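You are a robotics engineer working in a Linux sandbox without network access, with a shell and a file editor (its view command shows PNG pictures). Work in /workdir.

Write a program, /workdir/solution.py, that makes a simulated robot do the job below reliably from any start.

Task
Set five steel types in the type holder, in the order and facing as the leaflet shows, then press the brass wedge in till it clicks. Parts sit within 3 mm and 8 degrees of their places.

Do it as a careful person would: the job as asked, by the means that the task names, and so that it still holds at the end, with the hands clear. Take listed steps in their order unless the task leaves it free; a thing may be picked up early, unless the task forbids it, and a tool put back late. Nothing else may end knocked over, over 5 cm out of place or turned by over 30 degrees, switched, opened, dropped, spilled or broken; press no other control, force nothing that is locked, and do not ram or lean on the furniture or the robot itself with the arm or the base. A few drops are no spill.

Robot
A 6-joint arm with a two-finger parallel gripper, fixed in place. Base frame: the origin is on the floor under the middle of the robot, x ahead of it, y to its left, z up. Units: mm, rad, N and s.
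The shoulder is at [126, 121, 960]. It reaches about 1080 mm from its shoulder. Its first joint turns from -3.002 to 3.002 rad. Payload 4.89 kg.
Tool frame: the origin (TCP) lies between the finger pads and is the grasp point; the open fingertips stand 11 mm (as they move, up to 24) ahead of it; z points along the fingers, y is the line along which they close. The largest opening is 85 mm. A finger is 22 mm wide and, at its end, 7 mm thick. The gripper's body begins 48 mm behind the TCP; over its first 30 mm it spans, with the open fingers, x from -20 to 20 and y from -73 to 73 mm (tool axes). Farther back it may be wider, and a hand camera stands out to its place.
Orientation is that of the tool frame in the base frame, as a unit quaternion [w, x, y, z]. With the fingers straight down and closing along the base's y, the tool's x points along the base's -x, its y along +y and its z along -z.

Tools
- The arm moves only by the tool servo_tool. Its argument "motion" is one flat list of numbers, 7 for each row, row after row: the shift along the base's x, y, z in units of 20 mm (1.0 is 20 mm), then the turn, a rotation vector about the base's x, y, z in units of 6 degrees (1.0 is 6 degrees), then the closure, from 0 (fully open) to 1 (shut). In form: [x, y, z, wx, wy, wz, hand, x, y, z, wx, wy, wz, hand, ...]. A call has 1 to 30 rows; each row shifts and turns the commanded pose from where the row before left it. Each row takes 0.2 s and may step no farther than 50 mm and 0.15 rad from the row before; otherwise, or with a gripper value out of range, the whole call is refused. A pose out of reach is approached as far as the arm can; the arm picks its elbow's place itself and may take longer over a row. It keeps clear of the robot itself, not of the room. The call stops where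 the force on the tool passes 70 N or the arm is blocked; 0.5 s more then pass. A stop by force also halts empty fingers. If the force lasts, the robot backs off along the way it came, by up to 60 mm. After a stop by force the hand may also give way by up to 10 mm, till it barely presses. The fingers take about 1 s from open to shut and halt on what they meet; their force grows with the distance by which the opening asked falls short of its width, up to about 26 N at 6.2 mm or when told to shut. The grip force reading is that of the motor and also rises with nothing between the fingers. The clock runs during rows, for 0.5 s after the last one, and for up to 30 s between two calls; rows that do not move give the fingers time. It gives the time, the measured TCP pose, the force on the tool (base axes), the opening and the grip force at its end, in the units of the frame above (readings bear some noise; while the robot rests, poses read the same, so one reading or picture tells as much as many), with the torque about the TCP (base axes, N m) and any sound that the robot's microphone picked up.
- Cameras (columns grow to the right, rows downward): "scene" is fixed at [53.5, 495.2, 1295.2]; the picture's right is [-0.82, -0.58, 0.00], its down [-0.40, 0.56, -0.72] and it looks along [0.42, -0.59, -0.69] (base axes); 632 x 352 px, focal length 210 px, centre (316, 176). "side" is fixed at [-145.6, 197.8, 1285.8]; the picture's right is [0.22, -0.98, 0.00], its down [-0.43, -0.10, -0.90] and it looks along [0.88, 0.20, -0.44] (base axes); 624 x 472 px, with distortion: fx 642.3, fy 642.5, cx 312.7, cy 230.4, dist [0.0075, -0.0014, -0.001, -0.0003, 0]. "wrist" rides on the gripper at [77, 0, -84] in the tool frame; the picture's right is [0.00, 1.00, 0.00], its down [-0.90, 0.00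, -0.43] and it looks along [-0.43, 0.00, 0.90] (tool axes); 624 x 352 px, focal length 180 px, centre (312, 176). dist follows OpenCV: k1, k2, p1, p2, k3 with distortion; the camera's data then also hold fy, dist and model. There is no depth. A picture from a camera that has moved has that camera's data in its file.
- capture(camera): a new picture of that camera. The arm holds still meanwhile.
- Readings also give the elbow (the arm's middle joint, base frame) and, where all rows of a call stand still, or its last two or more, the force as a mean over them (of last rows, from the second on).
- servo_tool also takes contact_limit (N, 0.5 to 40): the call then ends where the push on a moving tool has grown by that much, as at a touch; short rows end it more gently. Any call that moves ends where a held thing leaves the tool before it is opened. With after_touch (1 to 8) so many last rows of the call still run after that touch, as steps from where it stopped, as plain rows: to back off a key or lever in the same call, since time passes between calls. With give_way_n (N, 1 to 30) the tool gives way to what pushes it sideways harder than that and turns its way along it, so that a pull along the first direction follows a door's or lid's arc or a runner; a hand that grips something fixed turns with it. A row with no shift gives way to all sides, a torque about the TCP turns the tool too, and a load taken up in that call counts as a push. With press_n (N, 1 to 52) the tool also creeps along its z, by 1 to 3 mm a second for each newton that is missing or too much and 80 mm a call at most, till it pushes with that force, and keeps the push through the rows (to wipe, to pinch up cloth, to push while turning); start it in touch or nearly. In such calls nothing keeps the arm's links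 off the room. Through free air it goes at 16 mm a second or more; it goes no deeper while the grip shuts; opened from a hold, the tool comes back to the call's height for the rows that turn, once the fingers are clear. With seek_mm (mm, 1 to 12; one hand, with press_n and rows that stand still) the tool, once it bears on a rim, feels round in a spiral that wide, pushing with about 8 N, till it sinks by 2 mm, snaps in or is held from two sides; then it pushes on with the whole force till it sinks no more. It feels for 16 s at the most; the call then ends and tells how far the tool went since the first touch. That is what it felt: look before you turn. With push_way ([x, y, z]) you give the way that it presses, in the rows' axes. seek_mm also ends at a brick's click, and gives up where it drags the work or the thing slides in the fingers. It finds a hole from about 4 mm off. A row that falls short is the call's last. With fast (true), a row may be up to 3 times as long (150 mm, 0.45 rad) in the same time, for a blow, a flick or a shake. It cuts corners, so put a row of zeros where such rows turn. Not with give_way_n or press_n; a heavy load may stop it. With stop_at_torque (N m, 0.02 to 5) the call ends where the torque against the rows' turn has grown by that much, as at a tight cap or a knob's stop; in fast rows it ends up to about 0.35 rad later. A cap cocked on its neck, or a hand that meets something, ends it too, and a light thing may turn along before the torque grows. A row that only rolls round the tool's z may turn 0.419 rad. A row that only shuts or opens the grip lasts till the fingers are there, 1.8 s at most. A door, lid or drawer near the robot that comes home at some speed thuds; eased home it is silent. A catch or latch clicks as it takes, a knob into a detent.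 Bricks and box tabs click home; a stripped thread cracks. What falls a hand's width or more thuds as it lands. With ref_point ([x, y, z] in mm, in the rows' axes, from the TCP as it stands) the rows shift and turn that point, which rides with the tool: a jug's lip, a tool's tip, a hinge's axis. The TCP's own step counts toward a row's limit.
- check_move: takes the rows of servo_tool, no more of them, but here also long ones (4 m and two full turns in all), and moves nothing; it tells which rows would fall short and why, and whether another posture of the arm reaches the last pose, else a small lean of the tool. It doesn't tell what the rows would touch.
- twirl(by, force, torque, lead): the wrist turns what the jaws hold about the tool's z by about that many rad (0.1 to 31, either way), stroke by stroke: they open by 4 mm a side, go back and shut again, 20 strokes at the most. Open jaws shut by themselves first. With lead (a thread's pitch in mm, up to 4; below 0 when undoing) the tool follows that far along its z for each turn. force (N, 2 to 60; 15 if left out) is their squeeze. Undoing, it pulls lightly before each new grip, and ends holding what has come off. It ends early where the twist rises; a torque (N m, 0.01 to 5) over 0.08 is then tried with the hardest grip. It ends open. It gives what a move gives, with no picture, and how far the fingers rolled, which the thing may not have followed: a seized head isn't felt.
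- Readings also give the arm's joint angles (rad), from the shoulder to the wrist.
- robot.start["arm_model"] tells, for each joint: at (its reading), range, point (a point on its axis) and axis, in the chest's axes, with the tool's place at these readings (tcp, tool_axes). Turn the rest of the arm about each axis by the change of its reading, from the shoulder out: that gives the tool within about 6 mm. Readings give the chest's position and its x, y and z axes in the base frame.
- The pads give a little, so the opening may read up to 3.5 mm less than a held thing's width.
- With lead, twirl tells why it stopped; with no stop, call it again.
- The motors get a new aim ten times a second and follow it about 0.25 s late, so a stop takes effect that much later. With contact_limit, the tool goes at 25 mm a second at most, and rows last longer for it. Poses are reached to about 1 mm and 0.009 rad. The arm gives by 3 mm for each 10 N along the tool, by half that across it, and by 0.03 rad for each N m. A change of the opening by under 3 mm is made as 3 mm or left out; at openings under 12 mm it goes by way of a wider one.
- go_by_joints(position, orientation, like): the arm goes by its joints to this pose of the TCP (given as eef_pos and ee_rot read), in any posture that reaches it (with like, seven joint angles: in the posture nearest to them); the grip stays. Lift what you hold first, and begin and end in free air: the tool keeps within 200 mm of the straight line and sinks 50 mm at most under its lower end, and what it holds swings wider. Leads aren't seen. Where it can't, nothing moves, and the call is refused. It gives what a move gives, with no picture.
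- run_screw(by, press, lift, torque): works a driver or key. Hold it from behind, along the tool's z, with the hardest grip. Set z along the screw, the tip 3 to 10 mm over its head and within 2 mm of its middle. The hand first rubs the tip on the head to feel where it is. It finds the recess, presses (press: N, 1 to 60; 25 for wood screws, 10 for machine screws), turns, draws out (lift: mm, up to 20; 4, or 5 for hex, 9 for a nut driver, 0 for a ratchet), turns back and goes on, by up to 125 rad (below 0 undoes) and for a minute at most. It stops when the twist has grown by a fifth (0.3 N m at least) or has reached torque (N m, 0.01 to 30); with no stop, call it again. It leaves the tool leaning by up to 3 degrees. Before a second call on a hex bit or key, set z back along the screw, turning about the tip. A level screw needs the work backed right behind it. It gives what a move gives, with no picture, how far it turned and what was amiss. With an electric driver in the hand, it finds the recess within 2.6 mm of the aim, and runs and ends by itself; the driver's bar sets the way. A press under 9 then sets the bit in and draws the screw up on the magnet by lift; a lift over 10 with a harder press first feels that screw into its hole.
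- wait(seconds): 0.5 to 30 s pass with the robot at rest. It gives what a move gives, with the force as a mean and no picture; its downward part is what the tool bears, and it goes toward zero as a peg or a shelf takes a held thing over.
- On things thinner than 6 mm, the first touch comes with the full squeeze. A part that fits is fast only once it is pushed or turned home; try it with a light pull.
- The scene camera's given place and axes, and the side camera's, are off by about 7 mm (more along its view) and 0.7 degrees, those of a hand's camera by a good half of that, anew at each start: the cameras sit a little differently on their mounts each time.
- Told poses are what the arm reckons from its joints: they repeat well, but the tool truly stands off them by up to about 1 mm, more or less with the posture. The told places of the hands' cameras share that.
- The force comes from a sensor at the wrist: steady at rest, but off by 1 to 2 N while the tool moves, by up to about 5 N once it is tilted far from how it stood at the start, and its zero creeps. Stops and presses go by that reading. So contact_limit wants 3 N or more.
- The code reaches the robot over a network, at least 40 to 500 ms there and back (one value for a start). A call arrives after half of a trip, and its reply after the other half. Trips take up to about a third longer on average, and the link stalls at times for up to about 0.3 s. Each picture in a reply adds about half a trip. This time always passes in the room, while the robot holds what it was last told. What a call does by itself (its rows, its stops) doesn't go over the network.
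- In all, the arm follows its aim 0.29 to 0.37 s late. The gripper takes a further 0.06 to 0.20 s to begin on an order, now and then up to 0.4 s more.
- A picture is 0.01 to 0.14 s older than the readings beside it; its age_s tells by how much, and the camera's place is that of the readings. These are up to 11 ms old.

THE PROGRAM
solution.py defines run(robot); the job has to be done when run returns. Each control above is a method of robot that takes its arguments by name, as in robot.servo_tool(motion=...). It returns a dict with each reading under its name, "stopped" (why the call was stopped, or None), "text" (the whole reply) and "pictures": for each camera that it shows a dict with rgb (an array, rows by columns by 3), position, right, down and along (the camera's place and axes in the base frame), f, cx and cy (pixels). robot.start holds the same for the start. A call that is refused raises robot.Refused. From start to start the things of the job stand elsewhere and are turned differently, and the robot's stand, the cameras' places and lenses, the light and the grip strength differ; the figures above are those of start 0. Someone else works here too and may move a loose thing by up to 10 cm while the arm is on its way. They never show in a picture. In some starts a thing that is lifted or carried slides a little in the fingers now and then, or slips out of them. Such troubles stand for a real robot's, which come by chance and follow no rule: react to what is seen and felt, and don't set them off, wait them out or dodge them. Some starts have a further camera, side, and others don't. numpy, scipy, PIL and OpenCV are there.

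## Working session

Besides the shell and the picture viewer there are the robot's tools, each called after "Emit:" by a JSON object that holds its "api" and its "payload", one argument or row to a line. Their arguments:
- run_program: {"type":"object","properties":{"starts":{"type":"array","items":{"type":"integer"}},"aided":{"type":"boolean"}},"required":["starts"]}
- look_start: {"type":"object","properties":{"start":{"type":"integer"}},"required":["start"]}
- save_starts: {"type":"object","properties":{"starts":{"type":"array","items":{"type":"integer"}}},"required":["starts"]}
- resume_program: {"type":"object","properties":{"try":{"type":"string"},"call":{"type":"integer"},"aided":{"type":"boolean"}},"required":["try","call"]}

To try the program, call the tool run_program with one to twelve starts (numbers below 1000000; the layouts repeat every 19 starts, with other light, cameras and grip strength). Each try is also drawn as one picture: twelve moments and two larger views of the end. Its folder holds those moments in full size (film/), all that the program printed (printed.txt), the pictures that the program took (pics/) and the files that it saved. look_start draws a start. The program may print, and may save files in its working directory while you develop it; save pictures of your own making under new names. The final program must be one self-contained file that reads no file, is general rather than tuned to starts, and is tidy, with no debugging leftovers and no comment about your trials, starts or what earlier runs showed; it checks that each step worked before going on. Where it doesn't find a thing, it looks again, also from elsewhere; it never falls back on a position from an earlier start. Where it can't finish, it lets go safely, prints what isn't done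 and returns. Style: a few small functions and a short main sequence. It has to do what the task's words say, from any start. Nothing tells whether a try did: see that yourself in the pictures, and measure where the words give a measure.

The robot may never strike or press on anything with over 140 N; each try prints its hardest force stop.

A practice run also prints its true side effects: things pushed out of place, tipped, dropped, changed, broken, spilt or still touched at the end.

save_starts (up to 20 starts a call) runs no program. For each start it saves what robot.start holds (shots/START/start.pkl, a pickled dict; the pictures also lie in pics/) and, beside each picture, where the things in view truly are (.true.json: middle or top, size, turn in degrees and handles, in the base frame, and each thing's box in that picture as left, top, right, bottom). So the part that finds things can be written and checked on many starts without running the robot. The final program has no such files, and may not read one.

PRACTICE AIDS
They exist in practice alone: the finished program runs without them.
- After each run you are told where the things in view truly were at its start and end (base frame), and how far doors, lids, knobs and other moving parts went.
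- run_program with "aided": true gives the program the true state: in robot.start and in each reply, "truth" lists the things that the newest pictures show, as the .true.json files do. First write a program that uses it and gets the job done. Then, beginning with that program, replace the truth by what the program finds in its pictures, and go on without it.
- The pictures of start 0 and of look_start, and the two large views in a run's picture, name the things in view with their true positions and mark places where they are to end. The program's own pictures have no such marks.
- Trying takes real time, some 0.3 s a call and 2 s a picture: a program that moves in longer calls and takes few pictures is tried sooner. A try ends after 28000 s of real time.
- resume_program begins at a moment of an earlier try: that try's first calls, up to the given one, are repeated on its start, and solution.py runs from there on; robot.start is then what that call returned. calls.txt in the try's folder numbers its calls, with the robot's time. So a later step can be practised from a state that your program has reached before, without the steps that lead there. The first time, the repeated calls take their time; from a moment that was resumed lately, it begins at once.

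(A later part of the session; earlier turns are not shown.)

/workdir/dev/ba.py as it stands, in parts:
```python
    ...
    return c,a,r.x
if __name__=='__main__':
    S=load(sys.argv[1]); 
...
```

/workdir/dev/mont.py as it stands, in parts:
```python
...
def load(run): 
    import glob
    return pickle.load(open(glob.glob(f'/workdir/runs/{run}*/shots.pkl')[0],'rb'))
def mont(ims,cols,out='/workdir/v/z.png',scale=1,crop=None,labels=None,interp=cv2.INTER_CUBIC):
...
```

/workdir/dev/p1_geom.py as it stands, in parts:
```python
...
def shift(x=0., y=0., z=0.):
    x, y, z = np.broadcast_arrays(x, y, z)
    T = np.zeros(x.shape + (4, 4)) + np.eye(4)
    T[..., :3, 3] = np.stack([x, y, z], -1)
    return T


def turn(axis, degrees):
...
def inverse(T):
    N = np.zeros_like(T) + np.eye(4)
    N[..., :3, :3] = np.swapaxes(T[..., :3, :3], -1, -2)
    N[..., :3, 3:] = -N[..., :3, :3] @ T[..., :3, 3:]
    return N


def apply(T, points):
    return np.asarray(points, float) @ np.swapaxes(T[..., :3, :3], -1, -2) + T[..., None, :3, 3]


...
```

```bash
cd /workdir; ls; ls dev; cat dev/p1_geom.py
```

```text
dev
pics
runs
shots
solution.py
start0
v
ba.py
cal_003.pkl
cal_005.pkl
mont.py
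orth.py
p1_geom.py
p2_arm.py
x1.py
x2.py
x3.py
x4.py
xlib.py
"""Sets five steel types in the type holder and presses the brass wedge home."""
import itertools

import cv2
import numpy as np
from scipy.spatial.transform import Rotation


class Trouble(Exception):
    """A step did not work."""


# ---------------------------------------------------------------- poses and boxes

def shift(x=0., y=0., z=0.):
    x, y, z = np.broadcast_arrays(x, y, z)
    T = np.zeros(x.shape + (4, 4)) + np.eye(4)
    T[..., :3, 3] = np.stack([x, y, z], -1)
    return T


def turn(axis, degrees):
    i, j = {"x": (1, 2), "y": (2, 0), "z": (0, 1)}[axis]
    a = np.radians(degrees)
    T = np.zeros(np.shape(a) + (4, 4)) + np.eye(4)
    T[..., i, i] = T[..., j, j] = np.cos(a)
    T[..., j, i], T[..., i, j] = np.sin(a), -np.sin(a)
    return T


def twist(six):
    """The pose with this shift (mm) and rotation vector (degrees)."""
    T = shift(*six[:3])
    T[:3, :3] = Rotation.from_rotvec(six[3:], degrees=True).as_matrix()
    return T


def difference(A, B):
    """Shift and rotation vector (degrees) from pose A to pose B, in base axes."""
    spin = Rotation.from_matrix(B[:3, :3] @ A[:3, :3].T).as_rotvec(degrees=True)
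    return np.r_[B[:3, 3] - A[:3, 3], spin]


def nudged(T, six):
    """Pose T shifted, and turned about its own origin, in base axes."""
    N = twist(six) @ shift(*-T[:3, 3]) @ T
    N[:3, 3] += T[:3, 3]
    return N


def inverse(T):
    N = np.zeros_like(T) + np.eye(4)
    N[..., :3, :3] = np.swapaxes(T[..., :3, :3], -1, -2)
    N[..., :3, 3:] = -N[..., :3, :3] @ T[..., :3, 3:]
    return N


def apply(T, points):
    return np.asarray(points, float) @ np.swapaxes(T[..., :3, :3], -1, -2) + T[..., None, :3, 3]


def unit(v):
    return v / np.maximum(np.linalg.norm(v, axis=-1, keepdims=True), 1e-9)


def bearing(v):
    return np.degrees(np.arctan2(v[1], v[0]))


def box(frame, x, y, z):
    """A box with these spans in a frame, as its pose and half sizes."""
    spans = np.array([x, y, z], float)
    return frame @ shift(*spans.mean(1)), np.abs(spans[:, 1] - spans[:, 0]) / 2


def separation(A, a, B, b):
    """Gap along the best separating axis between boxes (A, a) and (B, b), pair by pair."""
    M = inverse(A) @ B
    R, t = M[:, :3, :3], M[:, :3, 3]
    S = np.abs(R)
    u, v = [1, 2, 0], [2, 0, 1]
    own = np.abs(t) - a - np.einsum("nij,nj->ni", S, b)
    other = np.abs(np.einsum("nij,ni->nj", R, t)) - b - np.einsum("nij,ni->nj", S, a)
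    cross = (np.abs(t[:, v, None] * R[:, u] - t[:, u, None] * R[:, v])
             - a[:, u, None] * S[:, v] - a[:, v, None] * S[:, u]
             - b[:, None, u] * S[:, :, v] - b[:, None, v] * S[:, :, u])
    cross = np.where(S < .999, cross / np.sqrt(np.maximum(1 - R ** 2, 1e-6)), -np.inf)
    return np.max([own.max(1), other.max(1), cross.max((1, 2))], axis=0)


def clearance(moving, fixed, enough=20.):
    """For each of n poses of the moving boxes, their least gap to the fixed ones."""
    A, a = np.stack([m[0] for m in moving], 1), np.array([m[1] for m in moving])
    B, b = np.array([f[0] for f in fixed]), np.array([f[1] for f in fixed])
    local = np.abs(apply(inverse(B), A[..., :3, 3].reshape(-1, 3))) - b[:, None]
    near = local.max(2).reshape(len(B), len(A), -1) < np.linalg.norm(a, axis=1) + enough
    k, n, m = np.nonzero(near)
    least = np.full(len(A), enough)
    if len(n):
        np.minimum.at(least, n, separation(A[n, m], a[m], B[k], b[k]))
    return least


# ---------------------------------------------------------------- the arm's build

SHOULDER = np.array([60., 0., 960.])
UPPER_ARM, FOREARM, SIDE_STEP, WRIST, HAND = 425., 392., 134., 100., 242.1
JOINT_RANGE = np.array([[-166, 166], [-90, 108], [16, 160], [-62, 268], [22, 158], [-171, 171]])
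DOWN = turn("y", 180)
CAMERA = shift(77, 0, -84) @ turn("y", -25.5) @ turn("z", 90)
UP = np.array([0., 0., 1.])


def links(q):
    """Frames of the forearm, the wrist and the tool at joint angles q (degrees)."""
    q = np.moveaxis(q, -1, 0)
    fore = (shift(*SHOULDER) @ turn("z", q[0]) @ turn("y", q[1])
            @ shift(0, SIDE_STEP, UPPER_ARM) @ turn("y", q[2]) @ shift(z=FOREARM))
    wrist = fore @ turn("y", -q[3]) @ shift(WRIST)
    return fore, wrist, wrist @ turn("x", 90 - q[4]) @ shift(z=-HAND) @ turn("z", -q[5]) @ DOWN


def joints(T):
    """Joint angles for tool poses T with the elbow up; the arm is stretched where T is too far."""
    z = T[..., :3, 2]
    w = T[..., :3, 3] - HAND * z - SHOULDER
    out = np.sqrt(np.maximum(w[..., 0] ** 2 + w[..., 1] ** 2 - SIDE_STEP ** 2, 1.))
    q1 = np.arctan2(w[..., 1], w[..., 0]) - np.arctan2(SIDE_STEP, out)
    c, s = np.cos(q1), np.sin(q1)
    lean = np.arctan2(-c * z[..., 0] - s * z[..., 1], -z[..., 2])
    q5 = np.arccos(np.clip(c * z[..., 1] - s * z[..., 0], -1, 1))
    r, h = out - WRIST * np.cos(lean), w[..., 2] + WRIST * np.sin(lean)
    q3 = np.arccos(np.clip((r * r + h * h - UPPER_ARM ** 2 - FOREARM ** 2)
                           / (2 * UPPER_ARM * FOREARM), -1, 1))
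    q2 = np.arctan2(r, h) - np.arctan2(FOREARM * np.sin(q3), UPPER_ARM + FOREARM * np.cos(q3))
    q = np.degrees(np.stack([q1, q2, q3, q2 + q3 - lean, q5, 0 * q1], -1))
    rest = inverse(links(q)[2]) @ T
    q[..., 5] = np.degrees(np.arctan2(rest[..., 1, 0], rest[..., 0, 0]))
    return q


def fingertip(opening):
    """How far the fingertips stand ahead of the TCP."""
    return np.sqrt(57.5 ** 2 - (opening / 2 - 5.7) ** 2) - 33.


def finger_boxes(T, opening):
    tip, y = fingertip(opening), opening / 2
    return [box(T, (-x, x), (side * inner, side * outer), z) for side in (-1, 1)
            for x, inner, outer, z in [(11, y, y + 7.5, (tip - 38, tip)),
                                       (8, y + 7, y + 14, (tip - 38, tip - 2)),
                                       (14, y + 2, y + 32, (tip - 58, tip - 36)),
                                       (20, y, max(y + 32, 63), (-92, tip - 52))]]


def robot_boxes(q, opening):
    """The boxes of hand and wrist at joint angles q, with margins on all but the fingers."""
    fore, wrist, T = links(q)
    return finger_boxes(T, opening) + [
        box(T, (-23, 23), (-42, 42), (-80, -45)),
        box(T, (-41, 41), (-41, 41), (-300, -72)),
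        box(T, (-58, -35), (-18, 18), (-122, -74)),
        box(T, (35, 80), (-8, 8), (-118, -84)),
        box(T @ CAMERA, (-19, 19), (-19, 19), (-32, 6)),
        box(wrist, (-170, 50), (-50, 50), (-50, 50)),
        box(wrist, (-150, -50), (-195, -40), (-50, 50)),
        box(fore, (-55, 55), (-182, -72), (-FOREARM, 0))]


def room(T, opening, obstacles, load=None):
    """Clearance of the robot, and of a box held in the tool frame, at poses T; below 0 if barred."""
    q = joints(T)
    fine = np.all((q > JOINT_RANGE[:, 0]) & (q < JOINT_RANGE[:, 1]), axis=-1)
    free = np.full(len(T), -99.)
    if fine.any():
        held = [(T[fine] @ load[0], load[1])] if load else []
        free[fine] = clearance(robot_boxes(q[fine], opening) + held, obstacles)
    return free


def line(A, B, step=10.):
    """Poses along the straight way from A to B, without A."""
    d = difference(A, B)
    n = int(max(np.linalg.norm(d[:3]) / step, np.linalg.norm(d[3:]) / 6)) + 1
    return np.array([nudged(A, d * (i + 1) / n) for i in range(n)])


def swing(A, B):
    """Poses along the way that turns all joints evenly from A to B, without A."""
    q = np.linspace(joints(A), joints(B), 200)
    T = links(q)[2]
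    moved = np.linalg.norm(np.diff(T[:, :3, 3], axis=0), axis=1)
    turned = np.degrees(Rotation.from_matrix(T[1:, :3, :3] @ inverse(T[:-1])[:, :3, :3]).magnitude())
    rows = np.r_[0, np.cumsum(np.maximum(moved / 35, turned / 7.5))]
    at = np.interp(np.linspace(0, rows[-1], int(rows[-1]) + 2)[1:], rows, np.linspace(0, 1, 200))
    return links(q[0] + at[:, None] * (q[-1] - q[0]))[2]
```

```bash
cd /workdir; cat dev/p2_arm.py; cat dev/x4.py; cat dev/mont.py; cat dev/orth.py
```

```text
# ---------------------------------------------------------------- moving

class Arm:
    """The robot, with the pose that it was last told and the one that it reads."""

    def __init__(self, robot):
        self.robot = robot
        self.opening = 85.
        self.mount = CAMERA
        self.heard = ""
        self.note(robot.start)
        self.aim = self.pose

    def note(self, reply):
        w, x, y, z = reply["ee_rot"]
        self.pose = shift(*reply["eef_pos"])
        self.pose[:3, :3] = Rotation.from_quat([x, y, z, w]).as_matrix()
        self.width = reply["grip_width"]
        self.force = np.array(reply.get("mean force") or reply["contact_force"])
        self.reply = reply

    def follow(self, poses, rest=1, **options):
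        """Takes the tool through the poses. Returns why it was stopped, or None."""
        closure = float(np.clip((85.3 - self.opening) / 85.6, 0, 1)) if self.opening else 1.
        poses = list(poses) + [poses[-1]] * rest
        for first in range(0, len(poses), 30):
            way = [self.aim] + poses[first:first + 30]
            rows = [[*difference(A, B) / [20, 20, 20, 6, 6, 6], closure] for A, B in zip(way, way[1:])]
            self.note(self.robot.servo_tool(motion=np.ravel(rows).tolist(), **options))
            miss = difference(way[-1], self.pose)
            if self.reply["stopped"] or np.abs(miss).max() > 3:
                self.aim = self.pose
                return self.reply["stopped"] or "fell short"
            self.aim = nudged(way[-1], .25 * miss)
        return None

    def grip(self, opening):
        self.opening = opening
        self.follow([self.aim], rest=0)

    def route(self, goal, obstacles, load=None, least=6.):
        """A free way to the goal: direct, or up, across and down."""
        start = self.aim
        ends = room(np.array([start, goal]), self.opening, obstacles, load)
        top = max(start[2, 3], goal[2, 3])
        for height in [None] + [top + h for h in (0, 30, 60, 100, 150)]:
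            A, B = start.copy(), goal.copy()
            if height:
                A[2, 3] = B[2, 3] = height
            legs = [(A, line(start, A, 30)), (B, swing(A, B)), (goal, line(B, goal, 30))]
            way = [T for last, (end, leg) in zip([start, A, B], legs) if not np.allclose(last, end) for T in leg]
            fine = np.array([T for P, Q in zip([start] + way, way) for T in line(P, Q, 8)] + [goal])
            if room(fine, self.opening, obstacles, load).min() >= min(least, ends.min() - .5):
                return way or [goal]
        return None

    def go(self, goal, obstacles, load=None):
        way = self.route(goal, obstacles, load)
        if way is None:
            raise Trouble("no free way for the arm")
        stop = self.follow(way, rest=2)
        if stop:
            raise Trouble("the arm was stopped: " + stop)

import pickle
def viewpoints(target, heading, slope, distance):
    """Tool poses whose camera sees the target, those nearest to the wanted view first."""
    yaw, pitch, roll, ray = np.array(list(itertools.product(
        heading + np.arange(-180, 180, 20), range(-40, 41, 10), (-20, 0, 20), (-28, -14, 0)))).T
    T = turn("z", yaw) @ turn("y", -pitch) @ turn("x", roll) @ DOWN
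    sight = (T @ CAMERA @ turn("x", -ray))[:, :3, 2]
    T[:, :3, 3] = target - distance * sight - (T @ CAMERA)[:, :3, 3]
    wanted = (turn("z", heading) @ turn("y", -slope) @ DOWN)[:3, 2]
    cost = np.degrees(np.arccos(np.clip(sight @ wanted, -1, 1)))
    cost += .15 * np.hypot(pitch, roll) + .1 * np.abs(yaw - heading) + .1 * np.abs(ray + 14)
    return T[np.argsort(cost)]

def run(robot):
    arm=Arm(robot); shots=[]
    I=np.eye(4)
    obs=[box(I,(-3000,3000),(-3000,3000),(600,830))]
    def snap(tag):
        r=robot.capture(camera='wrist'); d=dict(r['pictures']['wrist']); d.update(tag=tag,truth=r['truth'],pose=arm.pose,grip_width=arm.width,eef_pos=arm.reply['eef_pos'],ee_rot=arm.reply['ee_rot']); shots.append(d); return r['truth']
    def look(target,heading,slope,dist,tag):
        T=viewpoints(target,heading,slope,dist); ok=room(T,arm.opening,obs)>10
        for G in T[ok][:10]:
            if arm.route(G,obs) is not None:
                arm.go(G,obs); return snap(tag)
        print('no view',tag)
    tr=robot.start['truth']
    job=lambda t: t['name'].split()[0] in ('white','blue','green','yellow','red') and 'type' in t['name'] or t['name']=='brass wedge'
    P=np.mean([t['centre'] for t in tr if job(t)],0); b=bearing(P)
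    G=shift(*(unit(P[:2])*560),1060)@turn('z',b)@turn('y',-20)@DOWN
    up=arm.pose.copy(); up[2,3]=max(1060,up[2,3]); arm.go(up,obs); arm.go(G,obs); tr=snap('far')
    B=[t for t in tr+robot.start['truth'] if t['name']=='purple steel type'][0]; yaw=(B['yaw']+5)//15*15; c=B['centre']
    H=shift(c[0],c[1],740)@turn('z',yaw)@shift(177,-44); print('holder',H[:2,3],yaw)
    obs=[box(I,(-3000,3000),(-3000,3000),(600,790)),box(H@shift(-149,167)@turn('z',6)@turn('x',-27),(0,430),(0,200),(-100,310)),box(H@shift(0,180)@turn('x',-27),(-1200,-250),(0,200),(-100,310))]
    at=lambda x,y: apply(H,[[x,y,0]])[0]
    for x,y,h,s,d in [(-120,-100,90,25,270),(120,-100,90,25,270),(130,70,90,25,270),(-120,70,90,25,270),(0,0,180,25,230),(0,0,0,30,230),(0,0,-90,25,230)]:
        tr=look(at(x,y),yaw+h,s,d,'survey')
    seen={}
    for s in shots:
        for t in s['truth']:
            if job(t): seen[t['name']]=t
    for n,t in seen.items():
        p=np.array(t['centre'])+[0,0,0 if t['tilt'] else 12]; b=bearing(p)
        h=t['yaw']+45; h+=90*round((b-45-h)/90)
        for k in (0,90):
            look(p,h+k,35,120,n)
    pickle.dump(shots,open('shots.pkl','wb')); pickle.dump(H,open('H.pkl','wb'))
import cv2,numpy as np,pickle,sys
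def load(run): 
    import glob
    return pickle.load(open(glob.glob(f'/workdir/runs/{run}*/shots.pkl')[0],'rb'))
def mont(ims,cols,out='/workdir/v/z.png',scale=1,crop=None,labels=None,interp=cv2.INTER_CUBIC):
    o=[]
    for i,im in enumerate(ims):
        if crop: im=im[crop[1]:crop[3],crop[0]:crop[2]]
        im=np.ascontiguousarray(im[...,::-1]) if im.ndim==3 else cv2.cvtColor(im,cv2.COLOR_GRAY2BGR)
        if scale!=1: im=cv2.resize(im,None,fx=scale,fy=scale,interpolation=interp)
        cv2.putText(im,str(labels[i] if labels else i),(3,14),0,.5,(255,0,255),1)
        o.append(im)
    h=max(i.shape[0] for i in o); w=max(i.shape[1] for i in o)
    o=[np.pad(i,((0,h-i.shape[0]),(0,w-i.shape[1]),(0,0))) for i in o]
    while len(o)%cols: o.append(o[0]*0)
    cv2.imwrite(out,np.vstack([np.hstack(o[i:i+cols]) for i in range(0,len(o),cols)]))
from mont import *
def plane(s,c,A,o,u,v,w,h,res=0.125,f=None):
    f=f or s['f']
    K=np.array([[f,0,s['cx']-.5],[0,f,s['cy']-.5],[0,0,1]])
    H=K@A.T@np.c_[np.array(u)*res,np.array(v)*res,np.array(o)-c]
    return cv2.warpPerspective(s['rgb'],H,(int(w/res),int(h/res)),flags=cv2.INTER_CUBIC|cv2.WARP_INVERSE_MAP)
def grid(im,res,step=10):
    im=im.copy()
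    for x in np.arange(0,im.shape[1],step/res):
        for y in np.arange(0,im.shape[0],step/res): cv2.circle(im,(int(x),int(y)),1,(0,255,0),-1)
    return im
```

```bash
cd /workdir/dev; python -c "
from mont import *
S=load('009_start1/')if 0 else pickle.load(open('/workdir/runs/009_start1/shots.pkl','rb'))
mont([s['rgb'] for s in S[:8]],2,labels=[s['tag'] for s in S[:8]],scale=1.3)
mont([s['rgb'] for s in S[8:]],3,labels=[s['tag'] for s in S[8:]],out='/workdir/v/z2.png')
for t in S[3]['truth']: print(t)
"
```

```text
{'name': 'white steel type', 'centre': [808.0, 568.0, 764.0], 'size': [14.0, 14.0, 48.0], 'yaw': 57.0, 'tilt': 0, 'foot_top_z': [740.0, 788.0]}
{'name': 'blue steel type', 'centre': [791.0, 369.0, 764.0], 'size': [14.0, 14.0, 48.0], 'yaw': -136.0, 'tilt': 0, 'foot_top_z': [740.0, 788.0]}
{'name': 'green steel type', 'centre': [709.0, 336.0, 764.0], 'size': [14.0, 14.0, 48.0], 'yaw': -170.0, 'tilt': 0, 'foot_top_z': [740.0, 788.0]}
{'name': 'yellow steel type', 'centre': [674.0, 422.0, 772.0], 'size': [14.0, 14.0, 48.0], 'yaw': 104.0, 'tilt': 0, 'foot_top_z': [748.0, 796.0]}
{'name': 'red steel type', 'centre': [567.0, 549.0, 764.0], 'size': [14.0, 14.0, 48.0], 'yaw': -46.0, 'tilt': 0, 'foot_top_z': [740.0, 788.0]}
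{'name': 'brass wedge', 'centre': [695.0, 519.0, 747.0], 'size': [14.0, 22.0, 52.0], 'yaw': -9.0, 'tilt': 90, 'foot_top_z': [740.0, 754.0]}
{'name': 'pink steel type', 'centre': [857.0, 497.0, 770.0], 'size': [14.0, 14.0, 48.0], 'yaw': -90.0, 'tilt': 0, 'foot_top_z': [746.0, 794.0]}
{'name': 'orange steel type', 'centre': [857.0, 449.0, 770.0], 'size': [14.0, 14.0, 48.0], 'yaw': 0.0, 'tilt': 0, 'foot_top_z': [746.0, 794.0]}
{'name': 'type block', 'centre': [835.0, 473.0, 751.0], 'size': [84.0, 88.0, 22.0], 'yaw': 0.0, 'tilt': 0, 'foot_top_z': [740.0, 762.0]}
{'name': 'wedge block', 'centre': [726.0, 551.0, 752.0], 'size': [52.0, 52.0, 24.0], 'yaw': -4.0, 'tilt': 0, 'foot_top_z': [740.0, 764.0]}
{'name': 'leaflet', 'centre': [731.0, 733.0, 873.0], 'size': [420.0, 193.0, 265.0], 'yaw': 6.0, 'tilt': 0, 'foot_top_z': [740.0, 1005.0]}
{'name': 'type block', 'centre': [525.0, 473.0, 751.0], 'size': [84.0, 88.0, 22.0], 'yaw': 0.0, 'tilt': 0, 'foot_top_z': [740.0, 762.0]}
{'name': 'purple steel type', 'centre': [503.0, 497.0, 770.0], 'size': [14.0, 14.0, 48.0], 'yaw': 0.0, 'tilt': 0, 'foot_top_z': [746.0, 794.0]}
```

View /workdir/v/z.png

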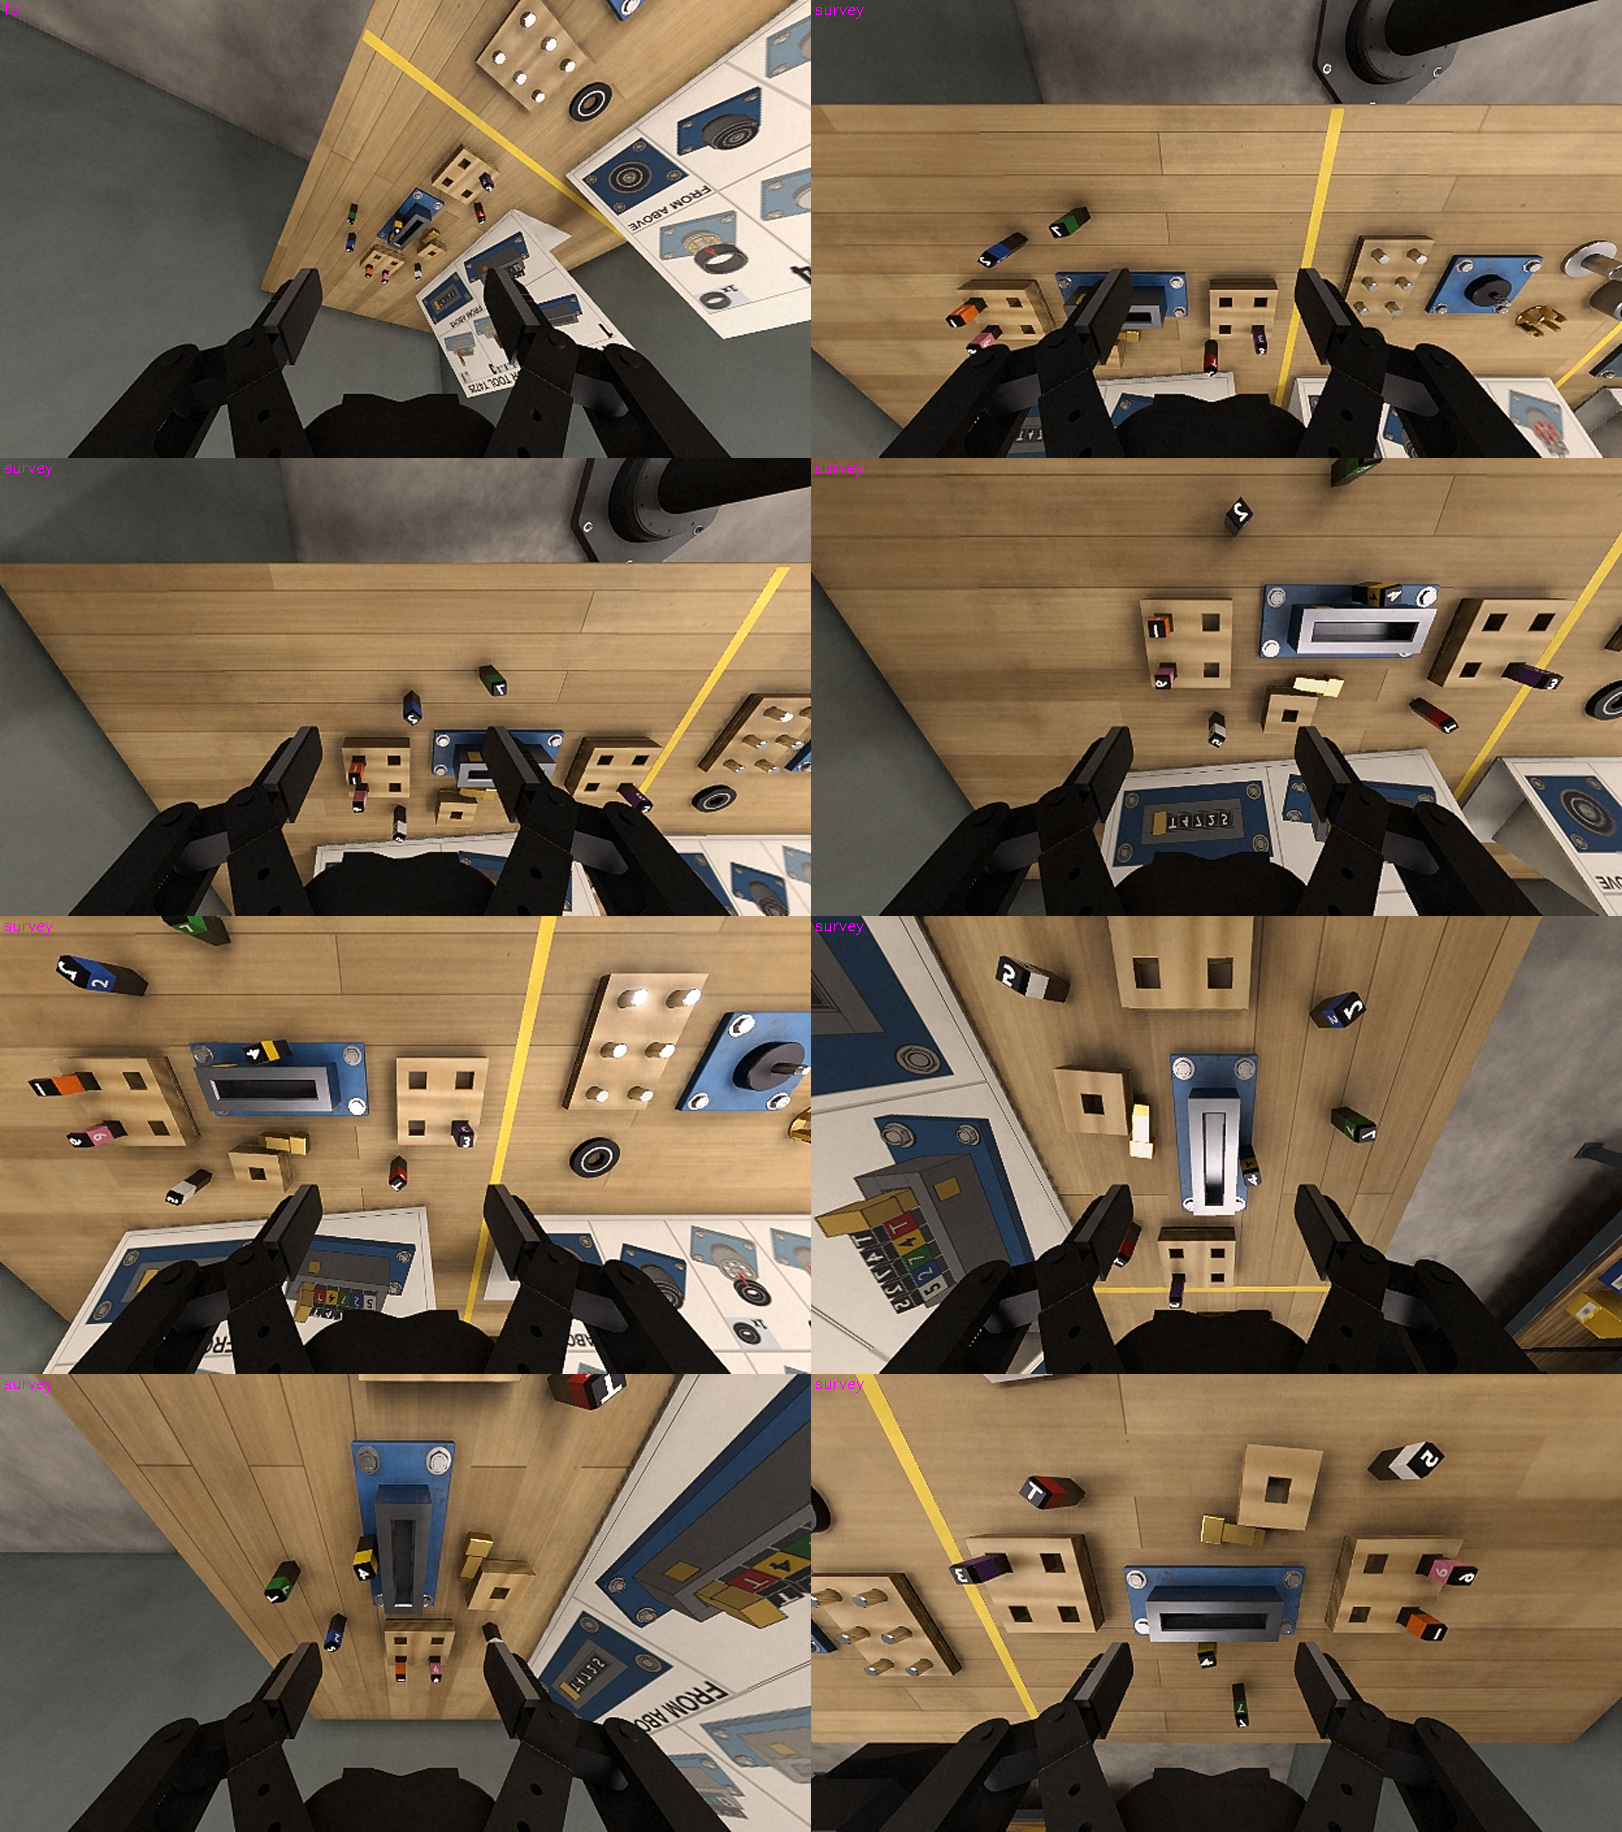

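View /workdir/v/z2.png

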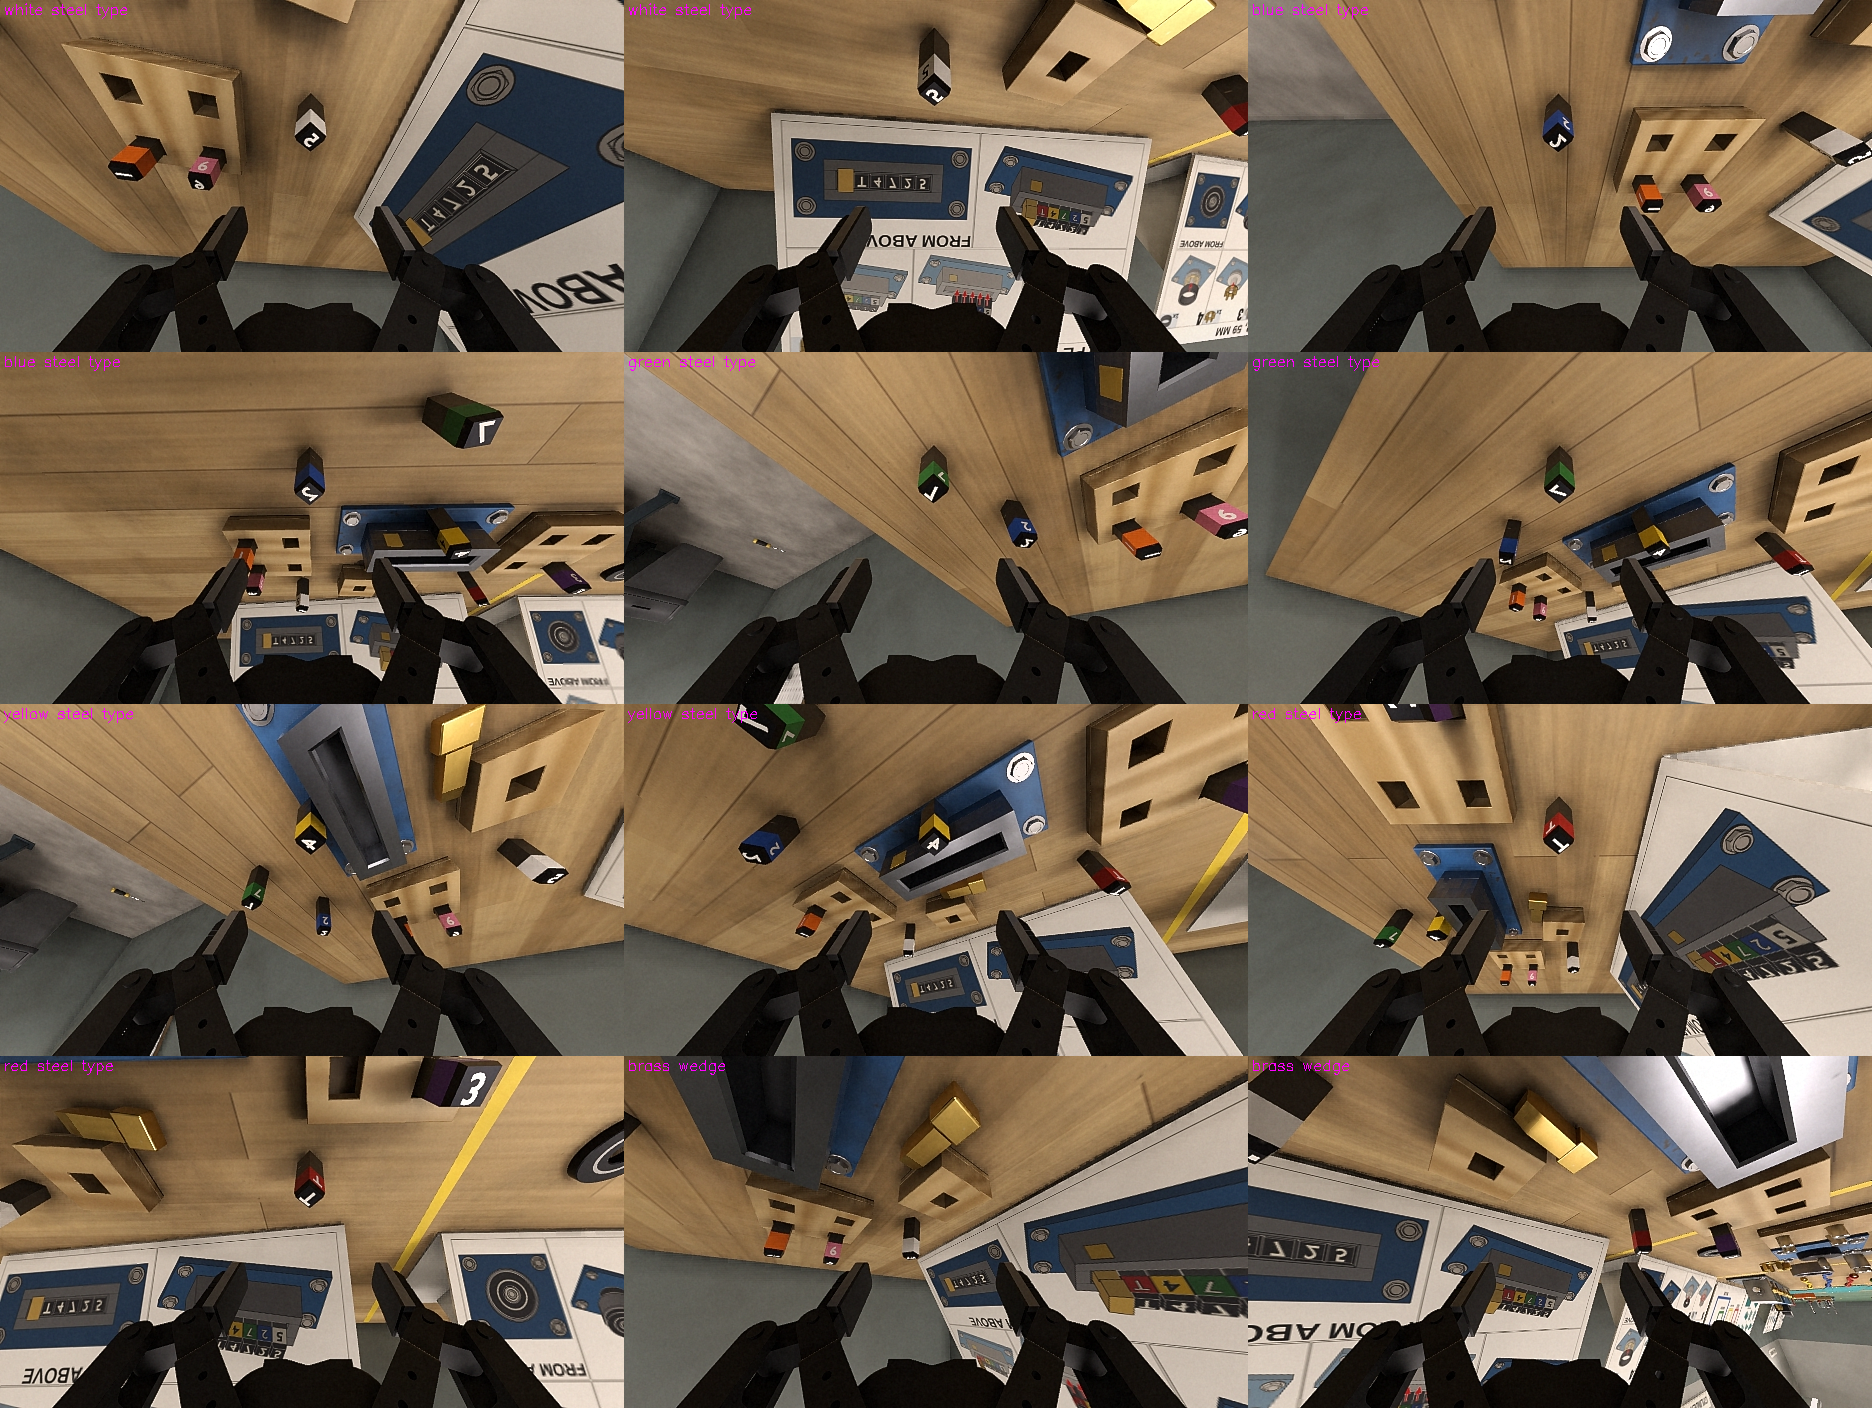

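```bash
cd /workdir/dev; cat > lay.py <<'EOF'
import sys,json,glob,pickle
exec(open('p1_geom.py').read())
from mont import mont
def truths(st):
    T={}
    fs=glob.glob(f'/workdir/shots/{st}/pics/*.true.json')
    L=[]
    for f in fs:
        j=json.load(open(f)); L+= j if isinstance(j,list) else j.get('things',j)
    for f in glob.glob(f'/workdir/runs/00[89]_start{st}/shots.pkl'):
        for s in pickle.load(open(f,'rb')): L+=s['truth']
    for t in L:
        c=t.get('centre') or t.get('middle'); 
        if c is None: continue
        T[(t['name'],round(c[0]/15),round(c[1]/15))]=t
    return list(T.values())
if __name__=='__main__':
    ims=[]
    col=dict(white=(150,150,150),blue=(0,0,255),green=(0,160,0),yellow=(220,200,0),red=(255,0,0),brass=(200,120,0))
    for st in range(19):
        L=truths(st)
        B=[t for t in L if t['name']=='type block']
        pu=[t for t in L if t['name']=='purple steel type']
        if not pu: print(st,'no purple',[t['name'] for t in L]); continue
        yaw=(pu[0]['yaw']+5)//15*15; c=pu[0]['centre']; H=shift(c[0],c[1],740)@turn('z',yaw)@shift(177,-44)
        im=np.full((400,500,3),255,np.uint8)
        def rect(T,w,h,c,fill=False):
            p=apply(inverse(H)@T,[[-w/2,-h/2,0],[w/2,-h/2,0],[w/2,h/2,0],[-w/2,h/2,0]])[:,:2]*[.9,-.9]+[250,220]
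            cv2.polylines(im,[np.int32(p*16)],True,c,1,cv2.LINE_AA,4)
        rect(H,162,71,(0,0,200)); rect(H,110,38,(0,0,0))
        out=f'{st} H {H[:2,3].round()} yaw {yaw} r {np.hypot(*(apply(H,[[35,0,0]])[0,:2]-[60,0])):.0f} z {c[2]}:'
        for t in L:
            c=t.get('centre'); T=shift(*c)@turn('z',t['yaw']); k=t['name'].split()[0]
            if k in col and ('type' in t['name'] or 'wedge' in t['name']):
                s=t['size']
                if t['tilt']>20:
                    if k=='brass': rect(T@shift(-17.5),17,22,col[k]); rect(T@shift(8.5),35,14,col[k])
                    else: rect(T,48,14,col[k])
                else: rect(T,14,14,col[k]); rect(T@shift(0,-7),10,2,col[k])
                out+=f" {k}({np.hypot(c[0]-60,c[1]):.0f},z{c[2]:.0f},t{t['tilt']})"
            else: rect(T,t['size'][0],t['size'][1],(120,120,120))
        print(out); ims.append(cv2.putText(im,str(st),(3,40),0,1,(0,0,0),2))
    mont(ims,4)
EOF
python lay.py
```

```text
0 H [680. 403.] yaw 0.0 r 769 z 770.0: white(543,z764,t0) blue(736,z772,t0) green(554,z764,t0) yellow(677,z764,t0) red(738,z764,t0) brass(633,z747,t90)
1 H [680. 453.] yaw 0.0 r 796 z 770.0: white(939,z764,t0) blue(819,z764,t0) green(731,z764,t0) yellow(745,z772,t0) red(747,z764,t0) brass(820,z747,t90)
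2 no purple ['white steel type', 'blue steel type', 'green steel type', 'yellow steel type', 'red steel type', 'brass wedge', 'bearing roller', 'bearing roller', 'bearing roller', 'roller block', 'bearing roller', 'bearing roller', 'bearing roller', 'flanged inner race', 'brass cage', 'black end plate']
3 H [680. 503.] yaw 0.0 r 826 z 770.0: white(813,z764,t0) blue(974,z764,t0) green(836,z764,t0) yellow(841,z764,t0) red(820,z764,t0) brass(786,z750,t82)
4 H [680. 403.] yaw 0.0 r 769 z 770.0: white(702,z747,t90) blue(791,z772,t0) green(671,z764,t0) yellow(796,z764,t0) red(682,z764,t0) brass(750,z747,t90)
5 H [680. 403.] yaw 0.0 r 769 z 770.0: white(563,z764,t0) blue(774,z764,t0) green(697,z764,t0) yellow(771,z764,t0) red(666,z764,t0) brass(765,z747,t90)
6 H [780. 453.] yaw 0.0 r 880 z 770.0: white(855,z772,t0) blue(823,z764,t0) green(888,z764,t0) yellow(924,z764,t0) red(802,z764,t0) brass(631,z747,t90)
7 H [630. 453.] yaw 0.0 r 756 z 770.0: white(775,z747,t90) blue(746,z764,t0) green(807,z764,t0) yellow(575,z764,t0) red(703,z764,t0) brass(678,z747,t90)
8 H [624. 299.] yaw -45.0 r 649 z 770.0: white(798,z764,t0) blue(603,z764,t0) green(689,z764,t0) yellow(698,z764,t0) red(556,z764,t0) brass(736,z747,t90)
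9 H [680. 403.] yaw 0.0 r 769 z 770.0: white(744,z764,t0) blue(789,z764,t0) green(640,z764,t0) yellow(872,z764,t0) red(548,z764,t0) brass(981,z747,t90)
10 H [ 403. -680.] yaw -90.0 r 793 z 770.0: white(739,z764,t0) blue(718,z772,t0) green(768,z772,t0) yellow(852,z764,t0) red(775,z764,t0) brass(794,z747,t90)
11 no purple ['white steel type', 'blue steel type', 'green steel type', 'yellow steel type', 'red steel type', 'brass wedge']
12 no purple ['white steel type', 'blue steel type', 'green steel type', 'yellow steel type', 'red steel type', 'brass wedge', 'bearing roller', 'bearing roller', 'bearing roller', 'bearing roller', 'roller block', 'flanged inner race', 'bearing roller', 'bearing roller', 'brass cage', 'steel tyre']
13 H [680. 553.] yaw 0.0 r 857 z 770.0: white(833,z764,t0) blue(1014,z764,t0) green(864,z764,t0) yellow(855,z764,t0) red(805,z764,t0) brass(807,z747,t90)
14 H [630. 453.] yaw 0.0 r 756 z 770.0: white(578,z764,t0) blue(745,z764,t0) green(691,z764,t0) yellow(783,z764,t0) red(740,z747,t90) brass(621,z747,t90)
15 H [730. 403.] yaw 0.0 r 812 z 770.0: white(632,z764,t0) blue(992,z764,t0) green(796,z764,t0) yellow(795,z764,t0) red(824,z764,t0) brass(745,z747,t90)
16 H [630. 503.] yaw 0.0 r 787 z 770.0: white(748,z764,t0) blue(749,z764,t0) green(796,z764,t0) yellow(924,z764,t0) red(583,z764,t0) brass(686,z747,t90)
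17 no purple ['white steel type', 'blue steel type', 'green steel type', 'yellow steel type', 'red steel type', 'brass wedge', 'flanged inner race', 'brass cage', 'bearing roller', 'bearing roller', 'bearing roller', 'steel tyre', 'roller block', 'bearing roller', 'bearing roller', 'bearing roller']
18 H [680. 553.] yaw 0.0 r 857 z 770.0: white(878,z764,t0) blue(855,z764,t0) green(823,z764,t0) yellow(945,z764,t0) red(694,z764,t0) brass(813,z747,t90)
```

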